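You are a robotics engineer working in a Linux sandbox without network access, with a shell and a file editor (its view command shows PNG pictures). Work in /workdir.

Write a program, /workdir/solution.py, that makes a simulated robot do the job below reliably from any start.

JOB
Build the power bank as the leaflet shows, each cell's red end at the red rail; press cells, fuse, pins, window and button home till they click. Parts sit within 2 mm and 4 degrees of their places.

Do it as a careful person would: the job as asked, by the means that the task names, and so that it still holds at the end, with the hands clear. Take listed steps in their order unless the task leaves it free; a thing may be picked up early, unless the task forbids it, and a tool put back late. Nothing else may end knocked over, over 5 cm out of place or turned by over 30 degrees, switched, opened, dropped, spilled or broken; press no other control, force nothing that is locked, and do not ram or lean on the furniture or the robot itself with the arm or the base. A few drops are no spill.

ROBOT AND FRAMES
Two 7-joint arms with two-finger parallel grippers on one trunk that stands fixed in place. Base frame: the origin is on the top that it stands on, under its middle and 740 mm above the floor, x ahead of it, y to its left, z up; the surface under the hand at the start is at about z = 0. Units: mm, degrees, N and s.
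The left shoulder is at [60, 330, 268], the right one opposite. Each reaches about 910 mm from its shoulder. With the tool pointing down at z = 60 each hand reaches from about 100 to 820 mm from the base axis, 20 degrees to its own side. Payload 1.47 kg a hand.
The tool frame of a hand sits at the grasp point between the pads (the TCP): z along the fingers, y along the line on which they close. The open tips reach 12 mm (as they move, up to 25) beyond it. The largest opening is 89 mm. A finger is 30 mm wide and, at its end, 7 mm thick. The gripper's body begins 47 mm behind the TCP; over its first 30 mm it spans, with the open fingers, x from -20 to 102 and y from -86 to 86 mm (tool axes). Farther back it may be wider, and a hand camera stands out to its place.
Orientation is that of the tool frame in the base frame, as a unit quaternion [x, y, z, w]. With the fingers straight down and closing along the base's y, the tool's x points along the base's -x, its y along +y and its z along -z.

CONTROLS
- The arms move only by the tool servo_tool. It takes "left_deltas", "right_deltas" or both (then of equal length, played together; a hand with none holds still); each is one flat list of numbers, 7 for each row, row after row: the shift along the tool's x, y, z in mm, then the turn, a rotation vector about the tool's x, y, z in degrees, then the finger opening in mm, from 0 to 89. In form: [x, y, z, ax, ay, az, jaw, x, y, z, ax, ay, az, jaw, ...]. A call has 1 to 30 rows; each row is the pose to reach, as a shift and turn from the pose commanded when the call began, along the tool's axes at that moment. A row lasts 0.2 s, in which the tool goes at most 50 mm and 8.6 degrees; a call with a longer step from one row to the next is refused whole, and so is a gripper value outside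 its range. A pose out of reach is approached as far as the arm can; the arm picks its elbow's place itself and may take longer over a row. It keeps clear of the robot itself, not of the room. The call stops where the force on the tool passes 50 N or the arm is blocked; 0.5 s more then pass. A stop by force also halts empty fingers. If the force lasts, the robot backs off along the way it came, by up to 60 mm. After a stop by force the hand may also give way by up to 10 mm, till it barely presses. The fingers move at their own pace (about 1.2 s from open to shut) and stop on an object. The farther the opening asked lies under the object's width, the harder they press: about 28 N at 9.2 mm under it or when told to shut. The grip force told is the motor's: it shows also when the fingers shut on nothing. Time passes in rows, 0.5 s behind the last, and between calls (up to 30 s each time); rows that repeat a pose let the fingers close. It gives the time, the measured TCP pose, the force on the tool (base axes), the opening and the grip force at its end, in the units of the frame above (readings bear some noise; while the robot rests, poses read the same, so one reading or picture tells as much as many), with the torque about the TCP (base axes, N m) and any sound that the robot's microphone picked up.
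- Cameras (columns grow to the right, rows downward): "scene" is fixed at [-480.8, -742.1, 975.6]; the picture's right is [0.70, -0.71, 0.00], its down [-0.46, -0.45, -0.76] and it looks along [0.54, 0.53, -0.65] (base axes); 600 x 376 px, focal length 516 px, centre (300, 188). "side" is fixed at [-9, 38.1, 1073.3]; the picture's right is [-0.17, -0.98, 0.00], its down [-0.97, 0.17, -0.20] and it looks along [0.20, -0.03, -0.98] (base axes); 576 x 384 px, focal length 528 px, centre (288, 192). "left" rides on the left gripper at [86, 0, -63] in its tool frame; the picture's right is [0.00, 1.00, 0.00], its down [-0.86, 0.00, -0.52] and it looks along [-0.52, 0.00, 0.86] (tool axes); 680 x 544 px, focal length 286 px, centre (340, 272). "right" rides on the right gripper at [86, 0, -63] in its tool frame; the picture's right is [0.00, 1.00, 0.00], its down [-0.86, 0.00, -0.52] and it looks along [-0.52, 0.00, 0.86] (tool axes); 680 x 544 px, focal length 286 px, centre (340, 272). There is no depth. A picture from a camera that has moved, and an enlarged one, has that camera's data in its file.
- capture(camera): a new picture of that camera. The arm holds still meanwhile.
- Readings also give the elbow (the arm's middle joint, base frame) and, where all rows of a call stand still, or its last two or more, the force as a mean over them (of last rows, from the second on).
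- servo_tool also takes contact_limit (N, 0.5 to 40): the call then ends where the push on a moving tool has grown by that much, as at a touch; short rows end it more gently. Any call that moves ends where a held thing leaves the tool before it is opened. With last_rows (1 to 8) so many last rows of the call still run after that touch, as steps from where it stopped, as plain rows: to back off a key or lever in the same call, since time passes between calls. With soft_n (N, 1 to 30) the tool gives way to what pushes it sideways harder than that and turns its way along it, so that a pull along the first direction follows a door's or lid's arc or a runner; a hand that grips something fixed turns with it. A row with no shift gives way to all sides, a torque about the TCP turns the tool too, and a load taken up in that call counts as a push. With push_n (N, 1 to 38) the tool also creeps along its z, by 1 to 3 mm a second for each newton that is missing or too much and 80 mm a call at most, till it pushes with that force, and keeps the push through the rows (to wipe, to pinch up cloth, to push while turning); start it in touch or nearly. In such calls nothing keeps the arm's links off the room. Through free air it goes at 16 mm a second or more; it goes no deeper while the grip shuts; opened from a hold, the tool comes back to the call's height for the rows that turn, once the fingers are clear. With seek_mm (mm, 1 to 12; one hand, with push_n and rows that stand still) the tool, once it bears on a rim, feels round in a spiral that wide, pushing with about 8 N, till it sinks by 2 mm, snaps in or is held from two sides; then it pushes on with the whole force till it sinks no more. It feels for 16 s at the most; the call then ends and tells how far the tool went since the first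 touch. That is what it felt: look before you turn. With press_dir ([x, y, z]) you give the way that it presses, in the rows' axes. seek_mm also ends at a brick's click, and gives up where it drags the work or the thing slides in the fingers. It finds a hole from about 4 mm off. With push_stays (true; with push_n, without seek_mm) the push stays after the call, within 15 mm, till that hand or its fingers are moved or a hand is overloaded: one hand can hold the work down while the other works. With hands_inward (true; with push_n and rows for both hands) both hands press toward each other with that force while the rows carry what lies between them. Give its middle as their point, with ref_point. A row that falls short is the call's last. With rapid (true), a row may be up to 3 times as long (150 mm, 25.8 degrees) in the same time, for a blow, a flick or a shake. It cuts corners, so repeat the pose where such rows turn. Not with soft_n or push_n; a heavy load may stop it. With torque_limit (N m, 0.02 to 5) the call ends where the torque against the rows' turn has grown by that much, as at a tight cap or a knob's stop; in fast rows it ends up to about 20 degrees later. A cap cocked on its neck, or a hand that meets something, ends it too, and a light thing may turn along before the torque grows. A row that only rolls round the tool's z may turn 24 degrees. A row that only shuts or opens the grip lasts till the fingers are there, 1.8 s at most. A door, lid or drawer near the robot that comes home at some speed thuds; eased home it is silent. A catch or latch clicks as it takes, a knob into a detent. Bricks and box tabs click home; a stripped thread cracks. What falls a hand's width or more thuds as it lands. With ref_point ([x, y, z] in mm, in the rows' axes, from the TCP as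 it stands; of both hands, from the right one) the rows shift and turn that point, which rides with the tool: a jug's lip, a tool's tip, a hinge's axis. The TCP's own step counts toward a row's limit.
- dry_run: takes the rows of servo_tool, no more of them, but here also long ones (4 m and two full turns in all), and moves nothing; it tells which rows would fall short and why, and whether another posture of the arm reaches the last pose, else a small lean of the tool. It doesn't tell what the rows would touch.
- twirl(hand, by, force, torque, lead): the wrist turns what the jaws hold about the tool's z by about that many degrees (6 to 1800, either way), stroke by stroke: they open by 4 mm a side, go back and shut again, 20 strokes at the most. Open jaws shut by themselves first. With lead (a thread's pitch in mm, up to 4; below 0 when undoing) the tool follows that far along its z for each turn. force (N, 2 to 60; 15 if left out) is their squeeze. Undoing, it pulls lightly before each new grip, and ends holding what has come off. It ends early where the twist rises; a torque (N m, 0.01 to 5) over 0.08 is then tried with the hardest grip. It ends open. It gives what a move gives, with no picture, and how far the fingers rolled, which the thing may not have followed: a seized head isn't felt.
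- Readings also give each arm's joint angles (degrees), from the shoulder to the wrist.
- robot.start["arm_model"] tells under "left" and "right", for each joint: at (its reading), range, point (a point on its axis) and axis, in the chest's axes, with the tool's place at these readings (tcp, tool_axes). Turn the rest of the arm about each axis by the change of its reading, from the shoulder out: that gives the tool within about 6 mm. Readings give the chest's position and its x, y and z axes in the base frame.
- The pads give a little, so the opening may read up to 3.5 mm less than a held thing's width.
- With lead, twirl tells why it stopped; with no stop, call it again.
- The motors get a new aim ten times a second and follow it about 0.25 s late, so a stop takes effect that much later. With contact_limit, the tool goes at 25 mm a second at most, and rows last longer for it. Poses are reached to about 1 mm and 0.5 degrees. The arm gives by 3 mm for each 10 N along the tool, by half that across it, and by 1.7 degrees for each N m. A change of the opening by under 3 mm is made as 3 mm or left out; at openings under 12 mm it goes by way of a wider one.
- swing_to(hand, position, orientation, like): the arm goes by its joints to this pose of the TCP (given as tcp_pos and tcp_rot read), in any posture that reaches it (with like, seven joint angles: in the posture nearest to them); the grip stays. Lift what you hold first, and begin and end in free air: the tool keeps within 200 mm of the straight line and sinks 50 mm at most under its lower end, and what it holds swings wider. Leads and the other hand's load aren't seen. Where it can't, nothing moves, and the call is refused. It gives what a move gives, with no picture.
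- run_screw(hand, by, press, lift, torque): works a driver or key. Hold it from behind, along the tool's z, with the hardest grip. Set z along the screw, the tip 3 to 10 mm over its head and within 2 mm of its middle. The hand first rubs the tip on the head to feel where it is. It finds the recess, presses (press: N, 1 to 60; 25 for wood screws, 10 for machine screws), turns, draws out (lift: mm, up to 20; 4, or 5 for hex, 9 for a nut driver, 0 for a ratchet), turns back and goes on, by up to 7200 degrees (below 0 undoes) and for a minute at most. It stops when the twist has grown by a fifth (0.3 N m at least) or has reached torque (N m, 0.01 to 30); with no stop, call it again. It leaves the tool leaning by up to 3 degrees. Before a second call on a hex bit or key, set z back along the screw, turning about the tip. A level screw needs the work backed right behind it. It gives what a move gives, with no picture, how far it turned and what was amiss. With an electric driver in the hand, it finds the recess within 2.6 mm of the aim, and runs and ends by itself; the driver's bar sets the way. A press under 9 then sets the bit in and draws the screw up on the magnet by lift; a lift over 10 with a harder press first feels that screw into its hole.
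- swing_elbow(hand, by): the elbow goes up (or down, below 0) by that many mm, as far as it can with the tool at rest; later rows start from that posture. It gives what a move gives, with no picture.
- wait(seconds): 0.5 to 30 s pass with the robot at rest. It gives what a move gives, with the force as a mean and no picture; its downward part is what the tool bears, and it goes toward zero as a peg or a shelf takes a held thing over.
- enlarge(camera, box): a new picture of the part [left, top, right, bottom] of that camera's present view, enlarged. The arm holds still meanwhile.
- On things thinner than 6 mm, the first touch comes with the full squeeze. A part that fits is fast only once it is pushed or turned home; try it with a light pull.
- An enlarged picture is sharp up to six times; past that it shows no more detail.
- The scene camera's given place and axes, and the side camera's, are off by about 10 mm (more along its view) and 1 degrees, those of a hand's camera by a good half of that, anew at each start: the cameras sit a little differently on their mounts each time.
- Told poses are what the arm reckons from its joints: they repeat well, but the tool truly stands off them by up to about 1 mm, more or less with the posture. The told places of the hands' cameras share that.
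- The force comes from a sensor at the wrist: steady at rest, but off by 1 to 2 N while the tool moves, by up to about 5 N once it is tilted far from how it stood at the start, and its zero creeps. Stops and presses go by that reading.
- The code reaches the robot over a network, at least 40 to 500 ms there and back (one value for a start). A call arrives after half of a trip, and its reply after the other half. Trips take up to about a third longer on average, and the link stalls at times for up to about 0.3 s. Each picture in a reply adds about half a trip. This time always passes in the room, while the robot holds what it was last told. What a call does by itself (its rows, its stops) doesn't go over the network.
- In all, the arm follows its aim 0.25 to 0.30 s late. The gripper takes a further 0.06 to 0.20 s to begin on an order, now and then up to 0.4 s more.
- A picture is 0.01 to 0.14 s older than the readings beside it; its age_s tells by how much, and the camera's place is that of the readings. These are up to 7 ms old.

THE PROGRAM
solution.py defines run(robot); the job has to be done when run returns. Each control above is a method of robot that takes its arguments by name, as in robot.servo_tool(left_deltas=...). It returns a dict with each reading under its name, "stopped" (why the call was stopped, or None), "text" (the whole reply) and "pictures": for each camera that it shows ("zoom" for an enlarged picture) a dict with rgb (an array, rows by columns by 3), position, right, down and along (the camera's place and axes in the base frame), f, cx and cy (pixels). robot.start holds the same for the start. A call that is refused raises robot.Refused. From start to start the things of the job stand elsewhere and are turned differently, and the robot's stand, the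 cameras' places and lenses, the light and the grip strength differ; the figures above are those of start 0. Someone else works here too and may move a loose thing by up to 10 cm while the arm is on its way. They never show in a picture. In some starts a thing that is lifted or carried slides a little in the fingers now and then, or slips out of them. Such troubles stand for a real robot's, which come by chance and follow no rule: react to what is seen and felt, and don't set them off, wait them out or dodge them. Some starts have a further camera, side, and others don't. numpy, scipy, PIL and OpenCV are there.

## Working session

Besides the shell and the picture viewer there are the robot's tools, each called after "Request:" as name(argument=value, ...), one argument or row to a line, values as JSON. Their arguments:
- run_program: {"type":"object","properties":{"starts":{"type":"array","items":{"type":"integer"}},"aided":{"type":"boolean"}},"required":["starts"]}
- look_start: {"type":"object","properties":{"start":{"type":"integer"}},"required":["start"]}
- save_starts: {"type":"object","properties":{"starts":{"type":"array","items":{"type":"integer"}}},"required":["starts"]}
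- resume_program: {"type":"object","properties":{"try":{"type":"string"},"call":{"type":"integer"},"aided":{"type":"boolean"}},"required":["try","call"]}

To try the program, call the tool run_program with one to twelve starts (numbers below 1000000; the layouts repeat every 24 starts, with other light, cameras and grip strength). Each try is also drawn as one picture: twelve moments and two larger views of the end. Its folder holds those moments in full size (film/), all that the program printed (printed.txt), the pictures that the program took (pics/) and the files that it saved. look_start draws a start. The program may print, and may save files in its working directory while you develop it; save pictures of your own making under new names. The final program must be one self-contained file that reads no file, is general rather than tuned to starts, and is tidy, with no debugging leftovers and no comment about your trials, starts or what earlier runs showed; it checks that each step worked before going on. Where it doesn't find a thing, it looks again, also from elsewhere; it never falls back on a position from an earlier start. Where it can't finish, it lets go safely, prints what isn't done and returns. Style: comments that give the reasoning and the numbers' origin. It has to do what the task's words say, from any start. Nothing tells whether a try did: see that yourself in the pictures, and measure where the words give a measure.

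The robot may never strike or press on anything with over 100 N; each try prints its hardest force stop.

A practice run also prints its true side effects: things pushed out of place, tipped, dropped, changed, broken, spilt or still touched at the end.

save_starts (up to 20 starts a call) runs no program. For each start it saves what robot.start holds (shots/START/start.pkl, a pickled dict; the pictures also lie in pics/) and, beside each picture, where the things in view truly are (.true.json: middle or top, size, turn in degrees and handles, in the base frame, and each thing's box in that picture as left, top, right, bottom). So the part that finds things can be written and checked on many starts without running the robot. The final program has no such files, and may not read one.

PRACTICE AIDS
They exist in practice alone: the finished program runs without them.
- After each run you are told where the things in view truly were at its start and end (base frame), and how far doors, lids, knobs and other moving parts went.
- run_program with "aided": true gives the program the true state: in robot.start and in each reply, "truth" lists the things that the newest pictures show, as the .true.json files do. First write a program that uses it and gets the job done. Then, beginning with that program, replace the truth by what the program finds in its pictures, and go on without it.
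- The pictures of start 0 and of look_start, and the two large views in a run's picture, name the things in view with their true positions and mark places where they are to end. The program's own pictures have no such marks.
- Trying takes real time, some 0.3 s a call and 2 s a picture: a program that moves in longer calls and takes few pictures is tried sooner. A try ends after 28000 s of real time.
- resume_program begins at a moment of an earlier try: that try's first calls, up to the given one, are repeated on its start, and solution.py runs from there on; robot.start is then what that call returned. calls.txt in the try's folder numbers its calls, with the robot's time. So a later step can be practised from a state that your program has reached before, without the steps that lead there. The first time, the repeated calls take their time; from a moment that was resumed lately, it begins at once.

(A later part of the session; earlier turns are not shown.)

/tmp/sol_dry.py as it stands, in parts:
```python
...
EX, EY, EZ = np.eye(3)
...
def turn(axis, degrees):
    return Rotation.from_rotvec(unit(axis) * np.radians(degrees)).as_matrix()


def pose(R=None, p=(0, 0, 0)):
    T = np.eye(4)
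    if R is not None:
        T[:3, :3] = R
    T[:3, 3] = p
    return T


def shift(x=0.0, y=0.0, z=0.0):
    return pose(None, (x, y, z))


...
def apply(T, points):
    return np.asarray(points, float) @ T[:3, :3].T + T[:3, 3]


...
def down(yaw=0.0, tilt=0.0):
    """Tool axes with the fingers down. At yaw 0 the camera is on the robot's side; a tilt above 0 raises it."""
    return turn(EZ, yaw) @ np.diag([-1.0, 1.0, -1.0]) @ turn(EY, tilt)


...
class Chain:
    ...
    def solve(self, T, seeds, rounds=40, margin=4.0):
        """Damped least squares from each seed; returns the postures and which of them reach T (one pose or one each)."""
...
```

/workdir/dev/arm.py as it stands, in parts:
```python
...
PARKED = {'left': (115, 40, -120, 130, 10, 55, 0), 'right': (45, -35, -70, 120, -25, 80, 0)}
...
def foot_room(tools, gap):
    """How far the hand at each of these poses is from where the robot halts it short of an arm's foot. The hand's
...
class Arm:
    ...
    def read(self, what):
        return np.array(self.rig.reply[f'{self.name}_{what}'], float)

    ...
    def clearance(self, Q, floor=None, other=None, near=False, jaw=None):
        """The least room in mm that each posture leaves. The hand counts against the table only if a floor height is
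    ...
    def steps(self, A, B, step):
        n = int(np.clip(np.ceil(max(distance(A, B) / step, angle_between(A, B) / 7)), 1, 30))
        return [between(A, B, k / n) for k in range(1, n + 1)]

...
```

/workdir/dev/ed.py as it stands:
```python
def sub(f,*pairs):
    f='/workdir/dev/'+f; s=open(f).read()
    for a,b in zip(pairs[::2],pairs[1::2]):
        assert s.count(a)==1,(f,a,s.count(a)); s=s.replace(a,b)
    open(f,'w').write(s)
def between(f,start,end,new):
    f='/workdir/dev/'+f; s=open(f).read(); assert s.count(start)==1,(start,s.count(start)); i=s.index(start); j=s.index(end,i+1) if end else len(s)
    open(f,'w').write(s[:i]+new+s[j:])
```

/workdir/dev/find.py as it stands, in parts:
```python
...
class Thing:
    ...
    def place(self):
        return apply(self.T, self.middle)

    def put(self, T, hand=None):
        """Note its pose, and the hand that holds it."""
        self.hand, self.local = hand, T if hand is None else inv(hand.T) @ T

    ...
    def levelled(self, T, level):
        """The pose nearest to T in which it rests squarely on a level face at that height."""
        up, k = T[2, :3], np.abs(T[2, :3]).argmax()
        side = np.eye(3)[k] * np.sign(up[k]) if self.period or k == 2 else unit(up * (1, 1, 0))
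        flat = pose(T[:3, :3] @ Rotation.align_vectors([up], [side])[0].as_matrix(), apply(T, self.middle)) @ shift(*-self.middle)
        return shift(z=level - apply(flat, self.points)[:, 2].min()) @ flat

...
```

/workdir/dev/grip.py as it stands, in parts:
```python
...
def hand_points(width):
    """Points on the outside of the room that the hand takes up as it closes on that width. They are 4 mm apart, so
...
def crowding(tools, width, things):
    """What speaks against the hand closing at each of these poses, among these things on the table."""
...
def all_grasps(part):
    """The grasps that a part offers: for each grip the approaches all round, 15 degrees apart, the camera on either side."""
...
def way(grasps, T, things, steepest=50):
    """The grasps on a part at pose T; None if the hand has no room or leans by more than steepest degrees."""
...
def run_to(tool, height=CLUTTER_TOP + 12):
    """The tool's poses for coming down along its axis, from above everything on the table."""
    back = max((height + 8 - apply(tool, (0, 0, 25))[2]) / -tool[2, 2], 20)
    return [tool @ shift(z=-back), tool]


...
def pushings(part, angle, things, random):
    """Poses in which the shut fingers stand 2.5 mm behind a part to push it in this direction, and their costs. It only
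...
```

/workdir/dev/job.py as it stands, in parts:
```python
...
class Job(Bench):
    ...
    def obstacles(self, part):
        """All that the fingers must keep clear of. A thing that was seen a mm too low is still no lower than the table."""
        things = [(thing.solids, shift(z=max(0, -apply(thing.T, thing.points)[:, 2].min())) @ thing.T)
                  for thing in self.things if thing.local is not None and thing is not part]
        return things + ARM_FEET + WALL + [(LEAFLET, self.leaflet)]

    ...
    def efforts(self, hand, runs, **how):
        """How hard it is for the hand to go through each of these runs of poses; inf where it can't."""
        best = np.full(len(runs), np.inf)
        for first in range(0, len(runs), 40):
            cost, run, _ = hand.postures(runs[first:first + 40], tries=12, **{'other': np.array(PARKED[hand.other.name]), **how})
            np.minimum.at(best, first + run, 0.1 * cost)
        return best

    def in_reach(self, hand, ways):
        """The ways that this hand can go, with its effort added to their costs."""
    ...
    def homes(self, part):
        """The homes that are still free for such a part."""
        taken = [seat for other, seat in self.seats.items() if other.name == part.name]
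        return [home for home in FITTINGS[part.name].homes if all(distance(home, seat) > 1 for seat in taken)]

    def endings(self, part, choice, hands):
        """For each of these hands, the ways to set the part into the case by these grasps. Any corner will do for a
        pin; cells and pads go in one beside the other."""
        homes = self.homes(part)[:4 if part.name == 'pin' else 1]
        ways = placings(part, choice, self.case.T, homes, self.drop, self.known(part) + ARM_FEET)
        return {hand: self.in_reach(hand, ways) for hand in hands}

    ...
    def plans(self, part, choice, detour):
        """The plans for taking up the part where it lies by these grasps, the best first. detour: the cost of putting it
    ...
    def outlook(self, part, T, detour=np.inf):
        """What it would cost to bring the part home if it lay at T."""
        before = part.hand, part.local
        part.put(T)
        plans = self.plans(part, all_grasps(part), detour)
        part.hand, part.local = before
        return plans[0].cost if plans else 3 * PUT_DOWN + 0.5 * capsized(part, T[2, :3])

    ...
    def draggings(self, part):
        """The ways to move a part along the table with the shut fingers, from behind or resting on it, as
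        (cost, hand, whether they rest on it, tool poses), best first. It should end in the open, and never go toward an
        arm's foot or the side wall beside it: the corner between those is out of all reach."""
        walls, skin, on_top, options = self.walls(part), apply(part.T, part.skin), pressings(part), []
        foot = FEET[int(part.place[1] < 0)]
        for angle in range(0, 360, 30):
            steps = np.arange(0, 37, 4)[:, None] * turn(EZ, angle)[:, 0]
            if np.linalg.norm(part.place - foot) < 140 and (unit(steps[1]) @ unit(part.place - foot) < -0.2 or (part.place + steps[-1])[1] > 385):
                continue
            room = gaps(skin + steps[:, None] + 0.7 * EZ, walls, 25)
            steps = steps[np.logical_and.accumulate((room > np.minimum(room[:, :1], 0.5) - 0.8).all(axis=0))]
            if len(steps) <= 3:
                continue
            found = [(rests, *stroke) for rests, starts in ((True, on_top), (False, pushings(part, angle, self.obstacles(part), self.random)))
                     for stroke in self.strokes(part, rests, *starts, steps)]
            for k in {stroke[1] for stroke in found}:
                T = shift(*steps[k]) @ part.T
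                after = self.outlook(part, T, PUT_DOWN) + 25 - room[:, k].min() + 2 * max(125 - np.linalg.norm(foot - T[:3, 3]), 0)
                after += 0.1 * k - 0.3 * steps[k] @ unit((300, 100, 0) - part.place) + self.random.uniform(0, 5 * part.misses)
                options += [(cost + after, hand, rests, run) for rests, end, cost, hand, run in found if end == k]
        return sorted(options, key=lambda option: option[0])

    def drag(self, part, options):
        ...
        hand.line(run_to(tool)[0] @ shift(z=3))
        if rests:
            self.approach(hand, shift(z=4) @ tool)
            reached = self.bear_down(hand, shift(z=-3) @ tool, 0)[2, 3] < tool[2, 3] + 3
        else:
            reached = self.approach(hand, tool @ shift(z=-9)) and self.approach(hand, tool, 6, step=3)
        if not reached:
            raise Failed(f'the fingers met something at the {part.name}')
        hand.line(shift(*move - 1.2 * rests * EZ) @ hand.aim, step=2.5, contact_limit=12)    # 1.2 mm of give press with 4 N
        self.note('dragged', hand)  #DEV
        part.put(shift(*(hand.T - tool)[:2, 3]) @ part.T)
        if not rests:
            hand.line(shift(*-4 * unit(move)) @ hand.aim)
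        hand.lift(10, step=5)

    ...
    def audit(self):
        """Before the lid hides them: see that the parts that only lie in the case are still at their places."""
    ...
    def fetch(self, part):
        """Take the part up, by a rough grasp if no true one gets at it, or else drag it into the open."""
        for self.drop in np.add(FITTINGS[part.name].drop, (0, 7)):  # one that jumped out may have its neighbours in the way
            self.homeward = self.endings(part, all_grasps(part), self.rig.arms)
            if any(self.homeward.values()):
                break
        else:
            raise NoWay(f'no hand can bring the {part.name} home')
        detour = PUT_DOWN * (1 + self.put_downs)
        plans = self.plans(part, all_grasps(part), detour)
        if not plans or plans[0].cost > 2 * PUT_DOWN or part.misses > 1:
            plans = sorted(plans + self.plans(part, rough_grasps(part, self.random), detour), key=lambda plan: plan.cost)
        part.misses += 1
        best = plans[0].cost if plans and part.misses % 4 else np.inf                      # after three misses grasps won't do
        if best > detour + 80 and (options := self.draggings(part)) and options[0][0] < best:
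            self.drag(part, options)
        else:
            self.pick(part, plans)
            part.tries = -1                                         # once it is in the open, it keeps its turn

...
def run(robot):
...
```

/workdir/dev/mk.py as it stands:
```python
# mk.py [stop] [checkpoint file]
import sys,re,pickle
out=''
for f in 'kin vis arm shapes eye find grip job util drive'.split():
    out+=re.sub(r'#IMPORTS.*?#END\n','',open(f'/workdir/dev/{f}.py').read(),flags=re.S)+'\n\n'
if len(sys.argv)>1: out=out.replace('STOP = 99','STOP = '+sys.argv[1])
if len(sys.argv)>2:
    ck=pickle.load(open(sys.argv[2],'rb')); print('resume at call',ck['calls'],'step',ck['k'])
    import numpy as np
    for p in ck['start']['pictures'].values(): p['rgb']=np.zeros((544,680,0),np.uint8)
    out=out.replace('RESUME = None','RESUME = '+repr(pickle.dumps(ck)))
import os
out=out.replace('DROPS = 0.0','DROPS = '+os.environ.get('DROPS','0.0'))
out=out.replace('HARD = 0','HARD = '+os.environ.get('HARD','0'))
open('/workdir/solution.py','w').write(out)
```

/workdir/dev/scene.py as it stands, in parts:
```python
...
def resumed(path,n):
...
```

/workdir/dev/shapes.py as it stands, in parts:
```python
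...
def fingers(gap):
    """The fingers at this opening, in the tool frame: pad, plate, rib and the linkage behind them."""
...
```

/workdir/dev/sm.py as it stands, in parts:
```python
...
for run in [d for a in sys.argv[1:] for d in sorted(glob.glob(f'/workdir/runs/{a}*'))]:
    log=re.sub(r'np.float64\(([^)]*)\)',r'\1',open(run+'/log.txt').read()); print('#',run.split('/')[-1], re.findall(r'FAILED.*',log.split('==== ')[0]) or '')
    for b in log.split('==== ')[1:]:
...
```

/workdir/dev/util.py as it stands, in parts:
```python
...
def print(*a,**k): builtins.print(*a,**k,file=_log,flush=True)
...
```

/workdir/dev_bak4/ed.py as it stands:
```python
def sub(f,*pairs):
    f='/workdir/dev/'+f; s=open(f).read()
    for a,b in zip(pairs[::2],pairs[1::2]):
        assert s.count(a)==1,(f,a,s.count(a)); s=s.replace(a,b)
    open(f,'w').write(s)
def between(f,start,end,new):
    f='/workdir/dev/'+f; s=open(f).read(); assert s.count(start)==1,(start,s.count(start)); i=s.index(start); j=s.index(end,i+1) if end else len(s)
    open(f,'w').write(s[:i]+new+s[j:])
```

Request:
run_program(
  starts=[52,29,31,32,34,35],
)

```text
start 52: the program ran to its end; ended at 1855 s after 1149 calls; force stops 0; side effects: none; picture: runs/041_start52/film.png
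truly, at the start (base frame, mm): power bank case middle [200.0, -73.0, 13.0], turned -91.0 degrees; socket board middle [385.0, 387.0, 8.0], turned -53.0 degrees; torch module middle [238.0, 210.0, 12.0], turned -90.0 degrees; cell pad middle [228.0, -312.0, 14.0], turned -90.0 degrees; cell pad middle [183.0, -312.0, 14.0], turned -90.0 degrees; power bank lid middle [310.0, -312.0, 18.0], turned -90.0 degrees; flat fuse middle [197.0, 162.0, 7.0], turned -39.0 degrees; round cell middle [252.0, 407.0, 9.0], turned 126.0 degrees; round cell middle [313.0, 239.0, 14.0], turned 90.0 degrees; round cell middle [313.0, 203.0, 14.0], turned -90.0 degrees; round cell middle [313.0, 167.0, 14.0], turned -90.0 degrees; round cell middle [313.0, 131.0, 14.0], turned 90.0 degrees; round cell middle [313.0, 95.0, 14.0], turned -90.0 degrees; corner pin middle [137.0, 194.0, 9.0], turned 155.0 degrees; corner pin middle [195.0, 293.0, 11.0], turned -106.0 degrees; corner pin middle [336.0, 343.0, 7.0], turned 158.0 degrees
truly, at the end (base frame, mm): power bank case middle [197.0, -73.0, 13.0], turned -92.0 degrees; socket board middle [179.0, -140.0, 11.0], turned -92.0 degrees; torch module middle [220.0, -141.0, 11.0], turned -92.0 degrees; cell pad middle [218.0, -55.0, 25.0], turned 88.0 degrees; cell pad middle [178.0, -55.0, 25.0], turned -92.0 degrees; power bank lid middle [197.0, -72.0, 26.0], turned -92.0 degrees; flat fuse middle [204.0, -141.0, 14.0], turned -93.0 degrees; round cell middle [199.0, -23.0, 13.0], turned -91.0 degrees; round cell middle [197.0, -89.0, 13.0], turned -91.0 degrees; round cell middle [196.0, -111.0, 13.0], turned -92.0 degrees; round cell middle [199.0, -1.0, 12.0], turned -91.0 degrees; round cell middle [198.0, -45.0, 13.0],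 turned -91.0 degrees; round cell middle [198.0, -67.0, 12.0], turned -91.0 degrees; corner pin middle [223.0, -170.0, 16.0], turned -56.0 degrees; corner pin middle [228.0, 23.0, 16.0], turned 32.0 degrees; corner pin middle [172.0, 24.0, 17.0], turned 117.0 degrees

start 29: the program ran to its end; ended at 1950 s after 1211 calls; force stops 1, the hardest at 50 N; side effects: none; picture: runs/041_start29/film.png
truly, at the start (base frame, mm): power bank case middle [191.0, -70.0, 13.0], turned -90.0 degrees; socket board middle [375.0, 376.0, 8.0], turned 36.0 degrees; torch module middle [243.0, 208.0, 12.0], turned -90.0 degrees; cell pad middle [228.0, -312.0, 14.0], turned -90.0 degrees; cell pad middle [183.0, -312.0, 14.0], turned -90.0 degrees; power bank lid middle [310.0, -312.0, 18.0], turned -90.0 degrees; flat fuse middle [243.0, 148.0, 15.0], turned -90.0 degrees; round cell middle [194.0, 423.0, 9.0], turned 151.0 degrees; round cell middle [357.0, 266.0, 13.0], turned -11.0 degrees; round cell middle [318.0, 201.0, 14.0], turned -90.0 degrees; round cell middle [318.0, 165.0, 14.0], turned -90.0 degrees; round cell middle [318.0, 129.0, 14.0], turned 90.0 degrees; round cell middle [318.0, 93.0, 14.0], turned -90.0 degrees; corner pin middle [332.0, 327.0, 7.0], turned -29.0 degrees; corner pin middle [202.0, 359.0, 7.0], turned -8.0 degrees; corner pin middle [287.0, 257.0, 11.0], turned -120.0 degrees
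truly, at the end (base frame, mm): power bank case middle [219.0, -74.0, 13.0], turned -91.0 degrees; socket board middle [201.0, -141.0, 11.0], turned -91.0 degrees; torch module middle [243.0, -142.0, 11.0], turned -91.0 degrees; cell pad middle [200.0, -56.0, 24.0], turned 89.0 degrees; cell pad middle [240.0, -57.0, 24.0], turned -91.0 degrees; power bank lid middle [219.0, -74.0, 26.0], turned -91.0 degrees; flat fuse middle [226.0, -142.0, 14.0], turned -91.0 degrees; round cell middle [220.0, -24.0, 12.0], turned -91.0 degrees; round cell middle [219.0, -90.0, 12.0], turned -91.0 degrees; round cell middle [219.0, -113.0, 13.0], turned -91.0 degrees; round cell middle [220.0, -2.0, 13.0], turned -91.0 degrees; round cell middle [220.0, -46.0, 13.0], turned -90.0 degrees; round cell middle [219.0, -68.0, 12.0], turned -91.0 degrees; corner pin middle [246.0, -170.0, 16.0], turned 86.0 degrees; corner pin middle [193.0, 23.0, 16.0], turned 166.0 degrees; corner pin middle [190.0, -170.0, 16.0], turned -78.0 degrees

start 31: the program ran to its end; ended at 788 s after 437 calls; force stops 0; side effects: none; picture: runs/041_start31/film.png
truly, at the start (base frame, mm): power bank case middle [174.0, -76.0, 13.0], turned -91.0 degrees; socket board middle [185.0, 380.0, 8.0], turned -158.0 degrees; torch module middle [254.0, 371.0, 8.0], turned -162.0 degrees; cell pad middle [228.0, -312.0, 14.0], turned -90.0 degrees; cell pad middle [183.0, -312.0, 14.0], turned -90.0 degrees; power bank lid middle [310.0, -312.0, 18.0], turned -90.0 degrees; flat fuse middle [273.0, -1.0, 3.0], turned 44.0 degrees; round cell middle [269.0, 295.0, 13.0], turned -94.0 degrees; round cell middle [313.0, 239.0, 14.0], turned 90.0 degrees; round cell middle [313.0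, 203.0, 14.0], turned -90.0 degrees; round cell middle [313.0, 167.0, 14.0], turned -90.0 degrees; round cell middle [313.0, 131.0, 14.0], turned 90.0 degrees; round cell middle [313.0, 95.0, 14.0], turned -90.0 degrees; corner pin middle [211.0, 257.0, 11.0], turned 143.0 degrees; corner pin middle [303.0, 357.0, 7.0], turned 114.0 degrees; corner pin middle [253.0, 246.0, 11.0], turned 76.0 degrees
truly, at the end (base frame, mm): power bank case middle [213.0, -65.0, 13.0], turned -91.0 degrees; socket board middle [114.0, 416.0, 8.0], turned -157.0 degrees; torch module middle [254.0, 371.0, 8.0], turned -162.0 degrees; cell pad middle [228.0, -312.0, 14.0], turned -90.0 degrees; cell pad middle [183.0, -312.0, 14.0], turned -90.0 degrees; power bank lid middle [310.0, -312.0, 18.0], turned -90.0 degrees; flat fuse middle [273.0, -1.0, 3.0], turned 44.0 degrees; round cell middle [269.0, 295.0, 13.0], turned -94.0 degrees; round cell middle [313.0, 239.0, 14.0], turned 90.0 degrees; round cell middle [313.0, 203.0, 14.0], turned -90.0 degrees; round cell middle [313.0, 167.0, 14.0], turned -90.0 degrees; round cell middle [313.0, 131.0, 14.0], turned 90.0 degrees; round cell middle [313.0, 95.0, 14.0], turned -90.0 degrees; corner pin middle [211.0, 257.0, 11.0], turned 143.0 degrees; corner pin middle [303.0, 357.0, 7.0], turned 114.0 degrees; corner pin middle [253.0, 246.0, 11.0], turned 76.0 degrees
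                            ~~~~~~~~~~~~^^^^^^^^^^^^^
  File "solution.py", line 1963, in set_out
    raise NoWay(f'no hand can get at the {part.name}')
<run_path>.NoWay: no hand can get at the board

start 32: the program ran to its end; ended at 2154 s after 1250 calls; force stops 0; side effects: none; picture: runs/041_start32/film.png
truly, at the start (base frame, mm): power bank case middle [173.0, -72.0, 13.0], turned 111.0 degrees; socket board middle [243.0, 191.0, 12.0], turned 110.0 degrees; torch module middle [154.0, 349.0, 8.0], turned -47.0 degrees; cell pad middle [228.0, -312.0, 14.0], turned -90.0 degrees; cell pad middle [183.0, -312.0, 14.0], turned -90.0 degrees; power bank lid middle [310.0, -312.0, 18.0], turned -90.0 degrees; flat fuse middle [213.0, 104.0, 7.0], turned -34.0 degrees; round cell middle [280.0, 368.0, 9.0], turned 166.0 degrees; round cell middle [299.0, 257.0, 14.0], turned 90.0 degrees; round cell middle [313.0, 203.0, 14.0], turned -90.0 degrees; round cell middle [313.0, 167.0, 14.0], turned -90.0 degrees; round cell middle [313.0, 131.0, 14.0], turned 90.0 degrees; round cell middle [313.0, 95.0, 14.0], turned -90.0 degrees; corner pin middle [251.0, 296.0, 11.0], turned -147.0 degrees; corner pin middle [390.0, 266.0, 7.0], turned 70.0 degrees; corner pin middle [367.0, 188.0, 11.0], turned -122.0 degrees
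truly, at the end (base frame, mm): power bank case middle [227.0, -80.0, 13.0], turned 99.0 degrees; socket board middle [234.0, -11.0, 11.0], turned 99.0 degrees; torch module middle [193.0, -17.0, 11.0], turned 99.0 degrees; cell pad middle [210.0, -99.0, 24.0], turned 99.0 degrees; cell pad middle [250.0, -94.0, 24.0], turned -81.0 degrees; power bank lid middle [227.0, -80.0, 26.0], turned 99.0 degrees; flat fuse middle [209.0, -15.0, 14.0], turned 98.0 degrees; round cell middle [238.0, -152.0, 13.0], turned 98.0 degrees; round cell middle [221.0, -42.0, 13.0], turned 99.0 degrees; round cell middle [228.0, -86.0, 12.0], turned 99.0 degrees; round cell middle [235.0, -130.0, 13.0], turned 99.0 degrees; round cell middle [231.0, -108.0, 13.0], turned 98.0 degrees; round cell middle [225.0, -64.0, 13.0], turned 98.0 degrees; corner pin middle [185.0, 11.0, 16.0], turned -49.0 degrees; corner pin middle [269.0, -172.0, 17.0], turned 87.0 degrees; corner pin middle [214.0, -180.0, 16.0], turned -92.0 degrees

start 34: the program ran to its end; ended at 1688 s after 1121 calls; force stops 0; side effects: none; picture: runs/041_start34/film.png
truly, at the start (base frame, mm): power bank case middle [198.0, -94.0, 13.0], turned -5.0 degrees; socket board middle [315.0, 381.0, 8.0], turned 170.0 degrees; torch module middle [162.0, 324.0, 8.0], turned -147.0 degrees; cell pad middle [228.0, -312.0, 14.0], turned -90.0 degrees; cell pad middle [183.0, -312.0, 14.0], turned -90.0 degrees; power bank lid middle [310.0, -312.0, 18.0], turned -90.0 degrees; flat fuse middle [301.0, -4.0, 3.0], turned -134.0 degrees; round cell middle [249.0, 383.0, 9.0], turned -84.0 degrees; round cell middle [313.0, 239.0, 14.0], turned 90.0 degrees; round cell middle [313.0, 203.0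, 14.0], turned -90.0 degrees; round cell middle [313.0, 167.0, 14.0], turned -90.0 degrees; round cell middle [409.0, 137.0, 9.0], turned -177.0 degrees; round cell middle [313.0, 95.0, 14.0], turned -90.0 degrees; corner pin middle [251.0, 220.0, 11.0], turned -151.0 degrees; corner pin middle [253.0, 169.0, 11.0], turned 26.0 degrees; corner pin middle [394.0, 242.0, 7.0], turned 81.0 degrees
truly, at the end (base frame, mm): power bank case middle [243.0, -125.0, 13.0], turned -7.0 degrees; socket board middle [309.0, -149.0, 11.0], turned -7.0 degrees; torch module middle [314.0, -108.0, 11.0], turned -7.0 degrees; cell pad middle [228.0, -102.0, 25.0], turned 173.0 degrees; cell pad middle [224.0, -143.0, 25.0], turned -7.0 degrees; power bank lid middle [243.0, -125.0, 26.0], turned -7.0 degrees; flat fuse middle [312.0, -125.0, 14.0], turned 173.0 degrees; round cell middle [172.0, -116.0, 12.0], turned 174.0 degrees; round cell middle [260.0, -127.0, 12.0], turned -7.0 degrees; round cell middle [216.0, -121.0, 12.0], turned -7.0 degrees; round cell middle [238.0, -124.0, 13.0], turned -6.0 degrees; round cell middle [194.0, -119.0, 12.0], turned 173.0 degrees; round cell middle [282.0, -129.0, 13.0], turned -7.0 degrees; corner pin middle [343.0, -108.0, 16.0], turned -178.0 degrees; corner pin middle [151.0, -85.0, 17.0], turned -72.0 degrees; corner pin middle [336.0, -164.0, 16.0], turned -80.0 degrees

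start 35: the program ran to its end; ended at 1990 s after 1156 calls; force stops 0; side effects: none; picture: runs/041_start35/film.png
truly, at the start (base frame, mm): power bank case middle [213.0, -70.0, 13.0], turned -90.0 degrees; socket board middle [307.0, 375.0, 8.0], turned 151.0 degrees; torch module middle [214.0, 168.0, 12.0], turned -94.0 degrees; cell pad middle [228.0, -312.0, 14.0], turned -90.0 degrees; cell pad middle [183.0, -312.0, 14.0], turned -90.0 degrees; power bank lid middle [310.0, -312.0, 18.0], turned -90.0 degrees; flat fuse middle [296.0, 0.0, 3.0], turned 161.0 degrees; round cell middle [256.0, 273.0, 14.0], turned -87.0 degrees; round cell middle [313.0, 239.0, 14.0], turned 90.0 degrees; round cell middle [313.0, 203.0, 14.0], turned -90.0 degrees; round cell middle [313.0, 167.0, 14.0], turned -90.0 degrees; round cell middle [313.0, 131.0, 14.0], turned 90.0 degrees; round cell middle [313.0, 95.0, 14.0], turned -90.0 degrees; corner pin middle [139.0, 164.0, 10.0], turned 176.0 degrees; corner pin middle [384.0, 314.0, 7.0], turned 160.0 degrees; corner pin middle [196.0, 314.0, 10.0], turned 63.0 degrees
truly, at the end (base frame, mm): power bank case middle [207.0, -74.0, 13.0], turned -90.0 degrees; socket board middle [190.0, -142.0, 11.0], turned -90.0 degrees; torch module middle [232.0, -142.0, 11.0], turned -89.0 degrees; cell pad middle [227.0, -56.0, 24.0], turned 90.0 degrees; cell pad middle [187.0, -57.0, 24.0], turned -90.0 degrees; power bank lid middle [207.0, -74.0, 26.0], turned -90.0 degrees; flat fuse middle [215.0, -142.0, 14.0], turned -90.0 degrees; round cell middle [207.0, -113.0, 12.0], turned 90.0 degrees; round cell middle [207.0, -24.0, 13.0], turned -90.0 degrees; round cell middle [207.0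, -68.0, 13.0], turned -90.0 degrees; round cell middle [207.0, -46.0, 13.0], turned -90.0 degrees; round cell middle [207.0, -2.0, 13.0], turned -90.0 degrees; round cell middle [207.0, -90.0, 12.0], turned -90.0 degrees; corner pin middle [179.0, -170.0, 16.0], turned -119.0 degrees; corner pin middle [235.0, 23.0, 16.0], turned -76.0 degrees; corner pin middle [235.0, -170.0, 15.0], turned -81.0 degrees
```

```bash
cd /workdir; W=330 python3 dev/sm.py 041 | grep -E "^#|<|!!|drag|SLIP|end"; python3 - <<'EOF'
import cv2,glob,numpy as np
fs=[sorted(glob.glob(f'runs/041_start{s}/p*audit.png'))[0] for s in (34,35)]
cv2.imwrite('/tmp/a.png',np.hstack([cv2.imread(f) for f in fs]))
EOF
sed 's/np.float64//g' runs/041_start31/log.txt | awk '/==== 0/,0' | grep -E "^(====|drag|grasp|FAILED|SLIPPED|inspect|gone|   !!|hover|found board|closed|move|NOWAY)" | cut -c1-170 | head -40
```

```text
# 041_start29 
4 cel c260: i81 L34 !!!! 287  [] stopped in row 2 (left hand): LEFT [SLIP] i86 L50 o12.9 (6:9N z4.3) * (1:8N z2.5)
15 pin c888: i94 R73 PUT_DOWN i100 L46 HAND_OVER !!!! 947  [] stopped in row 2 (right hand): LEFT [SLIP] i84 R38 [SLIP] i99 [drag] !!!! 1002  [] stopped in row 9 (left hand): the force on the tool passed its limit at 50 N (the readings are from after the stop); the comm i94 [drag] i100 [drag] i101 R130 PUT_DOWN i100 L48 HAND_OVE
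18 end c1210:
# 041_start31 
0 boa c75: i89 L8 i86 i73 R56 !!!! would meet 124 [('left', [112.5, 43.1, -118.7, 130.0, 14.1, 55.6, 111.9], array([16.])), ('right', [74.0, 73.7, 26.7, 26.6, -26.0, 82.6, 64.1],  <FAILED the fingers met something at the board 125> <gone board [185.08 379.69   7.04]> i72 NOPLAN <FAILED no hand can get at the board 155> !!!! woul
# 041_start32 
2 fus c199: i100 [drag] i92 L110 PUT_DOWN i93 L68 HAND_OVER hold15/84[-4,-1,0]p056 [SLIP] i86 L53 HAND_OVER (6:12N z0.2) o3.1 case80[-1,-3] (5:9N z6.0) * (1:6N z2.5)
8 cel c575: i77 L15 !!!! 596  [] stopped in row 1 (left hand): LEFT [SLIP] i72 R16 o9.8 home67p112 (6:8N z4.0) * (1:7N z2.4)
13 pin c803: i93 L69 PUT_DOWN i101 R48 HAND_OVER (8:11N z12.1) o11.1 hold35/83[-2,-1,-22]p155 [SLIP] i94 R47 HAND_OVER (8:11N z5.6) o4.6 (6:12N z6.2) * (1:9N z3.5)
15 pin c1039: i101 R78 PUT_DOWN !!!! 1059 swing_to [] stopped (right hand): LEFT [SLIP] i101 L50 HAND_OVER case54[0,-1] (7:12N z6.0) o5.0 (6:13N z6.3) * (1:9N z2.9)
18 end c1247:
# 041_start34 
3 cel c266: i80 R20 !!!! 285  [] stopped in row 7 (right hand): LEFT [SLIP] i90 R18 o11.4 (6:8N z4.2) * (1:7N z2.8)
18 end c1118:
# 041_start35 
2 fus c137: i96 R65 <FAILED the right hand missed the fuse 157> <gone fuse [296.27  -0.19   2.99]> i98 L69 HAND_OVER hold65/82[-3,1,-23]p047 (6:12N z-0.1) o2.9 (4:10N z5.6) * (1:6N z2.7)
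8 cel c467: i83 R15 !!!! 488  [] stopped in row 10 (right hand): LEFT [SLIP] i84 L12 o11.0 (7:9N z4.0) * (1:8N z2.2)
11 lid c606: i91 R12 !!!! 631  [] stopped in row 5 (right hand): LEFT [SLIP] home70p118 i83 R10 (2:4N z0.7) o-0.3
14 pin c833: i98 R76 <FAILED the fingers met something at the pin 859> i95 R69 PUT_DOWN i102 R46 HAND_OVER (8:12N z5.4) o4.4 (6:13N z6.1) * (1:10N z3.5)
18 end c1151:
# 041_start52 
2 fus c142: i96 [drag] i96 [drag] i90 R105 PUT_DOWN i92 R66 HAND_OVER (3:8N z0.6) o3.5 home66p051 (8:12N z5.0) * (1:9N z2.2) case84[-1,-4]
12 pin c672: i99 L58 <FAILED the left hand missed the pin 686> <gone pin [336.27 343.54   6.81]> i95 R95 PUT_DOWN i96 R46 HAND_OVER (8:12N z3.9) o2.9 (6:13N z5.5) * (1:9N z2.1)
18 end c1143:
==== 0 board call 75 clock 127 real 170 cpu 47 rss 266
inspect case 0.89 [173.74 -76.08  12.36] [173.49 -75.8   12.34] up [ 0. -0.  1.]
move case 20 -20 [40. 10.  0.] 0
grasp left 82.0 [10.55  0.   18.29] [-0.26 -0.   -0.97]  foot [92.87]
hover case 0.73 [ 0.31 -0.02  0.13 -0.06  0.06 -0.01] lean 15.0 p024
closed #88 183.1 left [174.1, -70.7, 20.1] F [-0.6, -0.1, 0.1] gap 81.9 27.9 
inspect case 0.86 [213.27 -66.24  12.99] [212.52 -65.86  12.06] up [ 0. -0.  1.]
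inspect board 0.73 [185.18 380.99   6.77] [185.25 379.54   7.09] up [ 0. -0.  1.]
grasp right 32.0 [ 0.    0.   33.82] [ 0.  0. -1.]  foot [10.38]
hover board 0.71 [-0.17  0.13 -0.05 -0.12 -0.05 -0.14] lean 0.0 p029
   !! would meet 124 [('left', [112.5, 43.1, -118.7, 130.0, 14.1, 55.6, 111.9], array([16.])), ('right', [74.0, 73.7, 26.7, 26.6, -26.0, 82.6, 64.1], array([18.]))] 0
FAILED the fingers met something at the board 125
gone board [185.08 379.69   7.04]
found board 0.48 [114.23 415.31  11.16]
inspect board 0.72 [114.23 415.31  11.16] [114.47 416.92   7.25] up [-0.  0.  1.]
FAILED no hand can get at the board 155
   !! would meet 196 [('left', [115.0, 65.5, -95.7, 160.8, 33.4, 85.6, 115.5], array([10.])), ('right', [42.0, -30.3, -69.0, 120.3, -20.9, 78.3, 136.3], array([68.]))] 0
inspect board 0.74 [114.47 416.92   7.25] [114.06 416.84   7.32] up [-0.  0.  1.]
FAILED no hand can get at the board 198
inspect board 0.71 [114.06 416.84   7.32] [114.07 416.84   7.37] up [-0. -0.  1.]
FAILED no hand can get at the board 229
inspect board 0.71 [114.07 416.84   7.37] [114.1  416.94   7.34] up [-0.  0.  1.]
FAILED no hand can get at the board 253
inspect board 0.72 [114.1  416.94   7.34] [114.32 416.64   7.37] up [-0.  0.  1.]
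FAILED no hand can get at the board 286
gone board [114.32 416.64   7.37]
FAILED no board is to be seen 311
found board 0.55 [114.   416.99   7.25]
inspect board 0.7 [114.   416.99   7.25] [114.32 416.47   7.39] up [-0.  0.  1.]
FAILED no hand can get at the board 340
inspect board 0.7 [114.32 416.47   7.39] [114.31 416.47   7.35] up [-0.  0.  1.]
FAILED no hand can get at the board 369
gone board [114.31 416.47   7.35]
FAILED no board is to be seen 400
found board 0.65 [114.11 416.98   7.5 ]
inspect board 0.72 [114.11 416.98   7.5 ] [113.87 416.89   7.4 ] up [-0.  0.  1.]
FAILED no hand can get at the board 437
```

View /tmp/a.png

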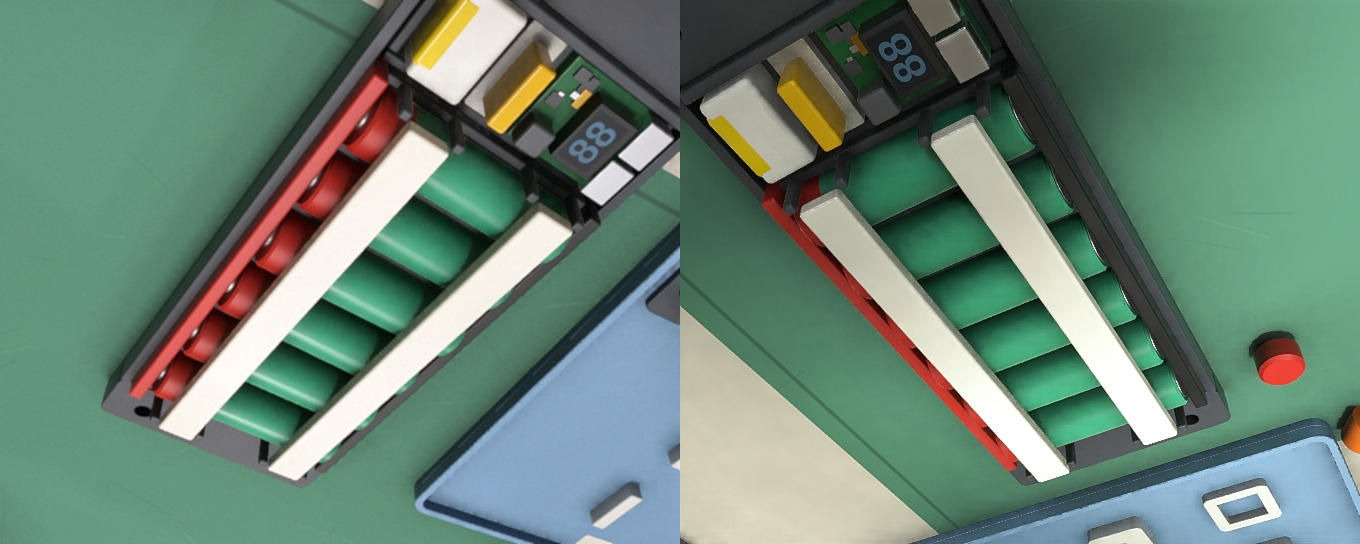

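```bash
cd /workdir; sed 's/np.float64//g' runs/041_start29/log.txt | awk '/==== 15/,/==== 16/' | grep -vE "^(settle|   dry|   push|   ease|plan|meet|proceed)" | cut -c1-260 | sed -n '18,50p'; for d in runs/03[0-9]* runs/04*; do [ -f $d/log.txt ] && sed 's/np.float64//g' $d/log.txt | python3 -c "
import sys,re,numpy as np
L=sys.stdin.read().splitlines(); V=lambda l:np.array([float(x) for x in re.findall(r'\[([^\]]*)\]',l)[0].split()])
for i,l in enumerate(L):
    if l.startswith('gone') and any('missed' in x or 'not under' in x or 'met some' in x for x in L[max(0,i-3):i]):
        n=l.split()[1]; f=[x for x in L[i:i+14] if x.startswith('found '+n)]
        if f: print('$d'[5:],n,V(l).round(),V(f[0]).round(),np.linalg.norm(V(l)-V(f[0])).round())
"; done
```

```text
approach [-0.36  0.43 -0.03] #940 1417.9 right [334.0, -26.4, 202.1] F [0.4, -0.3, 0.7] gap 20.0 0.1 
closed #941 1419.3 right [334.1, -26.4, 202.0] F [0.7, -0.2, 0.5] gap 13.3 23.7 
given #943 1421.7 right [334.0, -26.4, 202.1] F [0.3, -0.4, 0.7] gap 13.3 23.8 
   !! 947 servo_tool [] stopped in row 2 (right hand): the held thing left the tool; the commanded pose is now the measured one
SLIPPED the right hand has lost its part 947
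fallen pin [209.91   6.56  15.  ] [(0.82, [195.0, 45.0, 14.0], np.True_), (0.79, [195.0, 45.0, 14.0], np.True_), (0.79, [195.0, 45.0, 14.0], np.True_), (0.79, [195.0, 45.0, 14.0], np.True_)] p157
inspect pin 0.84 [194.54  44.83  13.51] [194.25  45.11  12.6 ] up [ 0. -0. -1.]
grasp right 5.0 [-6.    0.   28.37] [0. 0. 1.]  foot [140.92]
hover pin 0.85 [-0.29  0.34 -0.02 -0.05 -0.05 -0.02] lean 0.0 p161
approach [-0.19 -0.53  0.07] #972 1480.7 right [193.4, 51.3, 50.4] F [-0.2, -0.3, 0.3] gap 12.0 0.1 
approach [-0.28 -0.14  0.07] #973 1482.1 right [193.8, 51.2, 40.2] F [-0.2, -0.3, 0.0] gap 12.0 0.0 
closed #974 1483.3 right [193.8, 51.2, 40.2] F [-0.2, -0.3, -0.2] gap 4.8 22.2 
SLIPPED the right hand has lost its part 976
fallen pin [193.68  45.21  15.  ] [(0.94, [246.0, 42.0, 7.0], np.True_), (0.94, [246.0, 42.0, 8.0], np.True_), (0.94, [246.0, 42.0, 7.0], np.True_), (0.93, [246.0, 42.0, 7.0], np.True_)] p162
inspect pin 0.99 [246.23  41.71   7.41] [246.2   41.69   6.89] up [-0.03  1.   -0.  ]
drag pin left push 130 [246.2   41.69   6.89] [39.  0.  0.] [-0.38  0.08 -0.92] [0.1  0.99 0.05] foot [199.32 228.25]
hover pin 0.93 [ 0.24  0.23  0.19  0.   -0.05  0.12] lean 22.0 p166
approach [0.72 0.28 0.25] #1000 1555.1 left [249.4, 52.1, 44.3] F [-0.5, -0.2, 0.5] gap 0.0 20.0 
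approach [-0.74 -0.57 -0.03] #1001 1556.3 left [245.2, 51.4, 36.5] F [-0.1, 0.1, 0.5] gap 0.0 19.8 
   !! 1002 servo_tool [] stopped in row 9 (left hand): the force on the tool passed its limit at 50 N (the readings are from after the stop); the commanded pose is now the measured one
dragged #1002 1558.5 left [263.8, 52.4, 37.4] F [-0.2, 0.0, 1.6] gap 0.0 0.1 ['stops so far: 1, the hardest at 50 N', 'stopped in row 9 (left hand): the force on the tool passed its limit at 50 N (the readings are from after the stop); the commanded pose is no
fallen pin [264.45  42.22   7.09] [(0.94, [241.0, 42.0, 7.0], np.True_), (0.94, [241.0, 42.0, 7.0], np.True_), (0.93, [241.0, 42.0, 7.0], np.True_), (0.93, [241.0, 42.0, 7.0], np.True_)] p167
inspect pin 0.94 [264.45  42.22   7.09] [241.25  42.19   7.09] up [-0.04  1.    0.  ]
drag pin right push 158 [241.25  42.19   7.09] [15.  0.  0.] [ 0.07  0.1  -0.99] [-0.12  0.99  0.09] foot [156.81 164.96]
hover pin 0.93 [-0.48  0.39  0.12 -0.    0.01  0.03] lean 7.0 p169
approach [0.84 0.24 0.25] #1024 1623.3 right [226.8, 52.6, 45.2] F [0.1, -0.9, 0.1] gap 0.0 19.3 ['stops so far: 1, the hardest at 50 N']
approach [ 0.28 -0.38  0.51] #1025 1624.5 right [226.9, 52.9, 35.9] F [0.1, -0.8, -0.1] gap 0.0 19.6 ['stops so far: 1, the hardest at 50 N']
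dragged #1026 1626.3 right [242.6, 52.9, 36.3] F [0.1, -0.8, 0.0] gap 0.0 19.2 ['stops so far: 1, the hardest at 50 N']
inspect pin 1.0 [256.09  42.86   7.21] [253.73  41.18   6.9 ] up [-0.07  1.    0.  ]
drag pin left push 104 [253.73  41.18   6.9 ] [39.  0.  0.] [-0.55  0.12 -0.82] [ 0.25 -0.92 -0.3 ] foot [240.22 261.63]
hover pin 0.88 [ 0.56  0.41  0.   -0.    0.   -0.17] lean 35.0 p172
approach [ 0.32 -0.47 -0.15] #1042 1678.9 left [258.1, 51.5, 44.7] F [-0.3, -0.1, 0.2] gap 0.0 19.4 ['stops so far: 1, the hardest at 50 N']
approach [0.17 0.38 0.39] #1043 1680.3 left [252.1, 52.5, 37.3] F [-0.5, 0.1, 0.1] gap 0.0 19.7 ['stops so far: 1, the hardest at 50 N']
031_start30 board [235. 408.   8.] [189. 346.   7.] 76.0
031_start37 torch [358.  -1.   7.] [360. -88.   7.] 88.0
036_start51 cell [275. 398.   9.] [332. 382.   8.] 59.0
037_start27 case [191. -63.  13.] [210. -66.  13.] 20.0
037_start30 case [220. -65.  13.] [222. -78.  13.] 13.0
037_start30 board [242.   5.  21.] [238. -10.   8.] 21.0
039_start71 pin [319.  -1.   7.] [343. -82.   6.] 85.0
041_start31 board [185. 380.   7.] [114. 415.  11.] 79.0
041_start35 fuse [296.  -0.   3.] [366.  26.   2.] 75.0
041_start52 pin [336. 344.   7.] [424. 373.   7.] 93.0
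```

```bash
cd /workdir/dev; cat > /tmp/e.py <<'EOF'
from ed import *
sub('job.py',"or (part.place + steps[-1])[1] > 385):","or steps[-1, 1] > max(385 - part.place[1], 1)):",
"step=2.5, contact_limit=12)    # 1.2","step=2, contact_limit=7)       # 1.2")
EOF
PYTHONPATH=. python3 /tmp/e.py; cd ..; python3 dev/mk.py; cat > /tmp/t10.py <<'EOF'
import sys,time,glob; sys.path.insert(0,'/workdir/dev')
from scene import *
name=sys.argv[1]
g,s=resumed(f'/workdir/runs/041_start31/ck0.pkl',7); p=next(t for t in s.things if t.name==name)
for t in s.things:
    if t is not p and t.local is not None and t.radius<40 and t.place[1]>320: t.local=None
s.case.put(shift(40,10)@s.case.T)
s.drop=g['FITTINGS'][name].drop; s.homeward=s.endings(p,g['all_grasps'](p),s.rig.arms)
P=p.levelled(p.T,0)
for x,y in eval(sys.argv[2]):
    T=P.copy(); T[:2,3]+=(x,y)-apply(T,p.middle)[:2]; p.put(T); t=time.time()
    pl=s.plans(p,g['all_grasps'](p),50); r=s.plans(p,g['rough_grasps'](p,s.random),50); d=s.draggings(p) if not pl else []
    print(name,x,y,'true',[round(x.cost) for x in pl[:1]],'rough',[round(x.cost) for x in r[:1]],'drag',[(round(c),h.name[0],rests,(run[2]-run[1])[:2,3].round().tolist()) for c,h,rests,run in d[:2]],round(time.time()-t),flush=True)
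EOF
export OMP_NUM_THREADS=1 OPENBLAS_NUM_THREADS=1; G="[(114,416),(90,430),(60,430),(60,460),(114,450),(150,460),(250,465),(380,465),(470,380),(100,240),(60,220),(60,120),(100,60)]"; (timeout 550 python3 /tmp/t10.py board "$G" > /tmp/o1.txt 2>&1 &) ; timeout 550 python3 /tmp/t10.py pin "$G"; sleep 10; cat /tmp/o1.txt
```

```text
pin 114 416 true [149] rough [] drag [] 4
pin 90 430 true [] rough [] drag [] 5
pin 60 430 true [] rough [] drag [] 6
pin 60 460 true [] rough [] drag [] 8
pin 114 450 true [] rough [] drag [] 8
pin 150 460 true [] rough [] drag [(110, 'r', False, [34.0, -20.0]), (126, 'r', False, [39.0, 0.0])] 22
pin 250 465 true [] rough [] drag [(110, 'r', False, [34.0, -20.0]), (110, 'l', False, [34.0, -20.0])] 32
pin 380 465 true [] rough [] drag [(104, 'l', False, [34.0, -20.0]), (110, 'r', False, [34.0, -20.0])] 33
pin 470 380 true [63] rough [81] drag [] 12
pin 100 240 true [79] rough [92] drag [] 6
pin 60 220 true [74] rough [89] drag [] 7
pin 60 120 true [47] rough [53] drag [] 11
pin 100 60 true [77] rough [61] drag [] 11
board 114 416 true [] rough [] drag [] 7
board 90 430 true [] rough [] drag [] 7
board 60 430 true [] rough [] drag [] 8
board 60 460 true [] rough [] drag [] 12
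board 114 450 true [] rough [] drag [] 11
board 150 460 true [128] rough [] drag [] 12
board 250 465 true [129] rough [] drag [] 14
board 380 465 true [126] rough [] drag [] 14
board 470 380 true [22] rough [76] drag [] 18
board 100 240 true [81] rough [95] drag [] 7
board 60 220 true [63] rough [93] drag [] 9
board 60 120 true [23] rough [81] drag [] 19
board 100 60 true [29] rough [90] drag [] 18
```

```bash
cd /workdir; cat > /tmp/t11.py <<'EOF'
import sys,time,glob; sys.path.insert(0,'/workdir/dev')
from scene import *
name='board'
g,s=resumed(f'/workdir/runs/041_start31/ck0.pkl',7); p=next(t for t in s.things if t.name==name)
globals().update({k:v for k,v in g.items() if k not in('print','s','p')})
P=p.levelled(p.T,0); T=P.copy(); T[:2,3]+=(114,416)-apply(T,p.middle)[:2]; p.put(T)
for angle in (0,330):
    tools,costs=pushings(p,angle,s.obstacles(p),s.random); cr=crowding(tools,0,s.obstacles(p))
    print(angle,len(tools),np.sort(costs)[:10].round(),np.sort(costs+cr)[:10].round())
    k=np.argsort(costs+cr)[:100]
    for h in s.rig.arms:
        e=s.efforts(h,[run_to(T) for T in tools[k]],jaw=0); print(h.name,np.isfinite(e).sum(),[(int(i),round(e[i])) for i in np.nonzero(np.isfinite(e))[0][:8]])
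        seeds=h.seeds(tools[k],30); Q,ok=h.chain.solve(np.repeat(tools[k],30,0),seeds,rounds=40,margin=7); Q=Q[ok]
        c=h.clearance(Q,other=np.array(PARKED[h.other.name]),jaw=0); print('  ik',ok.sum(),np.sort(c)[-8:].round(),Q[c.argmax()].round() if len(Q) else '')
    for i in k[:5]: print('   ',round(costs[i]),round(cr[i]),tools[i][:3,3].round(),tools[i][:3,2].round(2),tools[i][:3,0].round(2))
# grasps with more lean
for steep in (50,62):
    ws=[w for gr in all_grasps(p) if (w:=way(gr,p.T,s.obstacles(p),steep))]; print(steep,[(round(w.costs.min()),w.tools[0][:3,2].round(2).tolist()) for w in ws])
    for h in s.rig.arms: print(h.name,[round(w.costs.min()) for w in s.in_reach(h,ws)])
EOF
export OMP_NUM_THREADS=1 OPENBLAS_NUM_THREADS=1; timeout 500 python3 /tmp/t11.py
```

```text
0 0 [] []
left 0 []Traceback (most recent call last):
  File "/tmp/t11.py", line 13, in <module>
    seeds=h.seeds(tools[k],30); Q,ok=h.chain.solve(np.repeat(tools[k],30,0),seeds,rounds=40,margin=7); Q=Q[ok]
                                     ~~~~~~~~~~~~~^^^^^^^^^^^^^^^^^^^^^^^^^^^^^^^^^^^^^^^^^^^^^^^^^^^
  File "/workdir/solution.py", line 122, in solve
    if size.max() < 0.3:
       ~~~~~~~~^^
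    return umr_maximum(a, axis, None, out, keepdims, initial, where)
ValueError: zero-size array to reduction operation maximum which has no identity
```

```bash
cd /workdir; cat > /tmp/t11.py <<'EOF'
import sys,time,glob; sys.path.insert(0,'/workdir/dev')
from scene import *
name='board'
g,s=resumed(f'/workdir/runs/041_start31/ck0.pkl',7); p=next(t for t in s.things if t.name==name)
globals().update({k:v for k,v in g.items() if k not in('print','s','p')})
P=p.levelled(p.T,0); T=P.copy(); T[:2,3]+=(114,416)-apply(T,p.middle)[:2]; p.put(T); print(T.round(2))
rng=np.random.default_rng(0)
tips=np.vstack([x.points for x in fingers(0.0)])
tools=[]
for yaw,lean,leaning in rng.uniform((0,0,0),(360,70,360),(6000,3)):
    R=turn(turn(EZ,leaning)[:,0],lean)@down(yaw); sp=tips@R.T; low=sp[sp[:,2]<sp[:,2].min()+4]
    tools.append(pose(R,(88,416,4)-np.r_[low[:,:2].mean(0),low[:,2].min()]))
tools=np.array(tools)
f=np.min([foot_room(tools@shift(z=-b),0) for b in (0,30,60)],axis=0)
pts=hand_points(0)@tools[:,:3,:3].transpose(0,2,1)+tools[:,None,:3,3]
wall=492-pts[...,1].max(1); low=pts[...,2].min(1)
ok=(f>0)&(low>0.5); print((f>0).sum(),ok.sum(),(ok&(wall>16)).sum(),(ok&(wall>5)).sum())
k=np.nonzero(ok&(wall>8))[0]; k=k[np.argsort(-np.minimum(f,wall-8)[k])][:150]
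for h in s.rig.arms:
    e=s.efforts(h,[run_to(T) for T in tools[k]],jaw=0); print(h.name,np.isfinite(e).sum())
    for i in np.nonzero(np.isfinite(e))[0][:8]: j=k[i]; print('  ',round(e[i]),round(f[j]),round(wall[j]),tools[j][:3,2].round(2),tools[j][:3,0].round(2))
    seeds=h.seeds(tools[k],30); Q,okk=h.chain.solve(np.repeat(tools[k],30,0),seeds,rounds=40,margin=7); Q=Q[okk]
    if len(Q):
        c=h.clearance(Q,other=np.array(PARKED[h.other.name]),jaw=0); print('  ik',okk.sum(),np.sort(c)[-8:].round(),Q[c.argmax()].round())
for j in k[:8]: print(round(f[j]),round(wall[j]),tools[j][:3,2].round(2),tools[j][:3,0].round(2))
for steep in (50,62):
    ws=[w for gr in all_grasps(p) if (w:=way(gr,p.T,s.obstacles(p),steep))]; print(steep,[(round(w.costs.min()),w.tools[0][:3,2].round(2).tolist()) for w in ws])
    for h in s.rig.arms: print(h.name,[round(w.costs.min()) for w in s.in_reach(h,ws)])
EOF
export OMP_NUM_THREADS=1 OPENBLAS_NUM_THREADS=1; timeout 500 python3 /tmp/t11.py
```

```text
[[ -0.93   0.37  -0.   114.  ]
 [ -0.37  -0.93   0.   416.  ]
 [ -0.     0.     1.     0.  ]
 [  0.     0.     0.     1.  ]]
1491 1109 6 11
left 2
   13 1 28 [-0.89 -0.06 -0.46] [-0.46  0.07  0.89]
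   13 1 23 [-0.91 -0.03 -0.41] [-0.41  0.24  0.88]
  ik 174 [9. 9. 9. 9. 9. 9. 9. 9.] [ 69.  66. -66. 156.  38.  83. 116.]
right 0
8 28 [-0.93 -0.04 -0.35] [-0.26 -0.62  0.74]
5 17 [-0.84 -0.11 -0.54] [-0.5  -0.28  0.82]
1 28 [-0.89 -0.06 -0.46] [-0.46  0.07  0.89]
1 23 [-0.91 -0.03 -0.41] [-0.41  0.24  0.88]
1 38 [-0.94  0.06 -0.34] [-0.35 -0.22  0.91]
0 21 [-0.94 -0.03 -0.35] [-0.18 -0.82  0.55]
50 []
left []
right []
62 []
left []
right []
```

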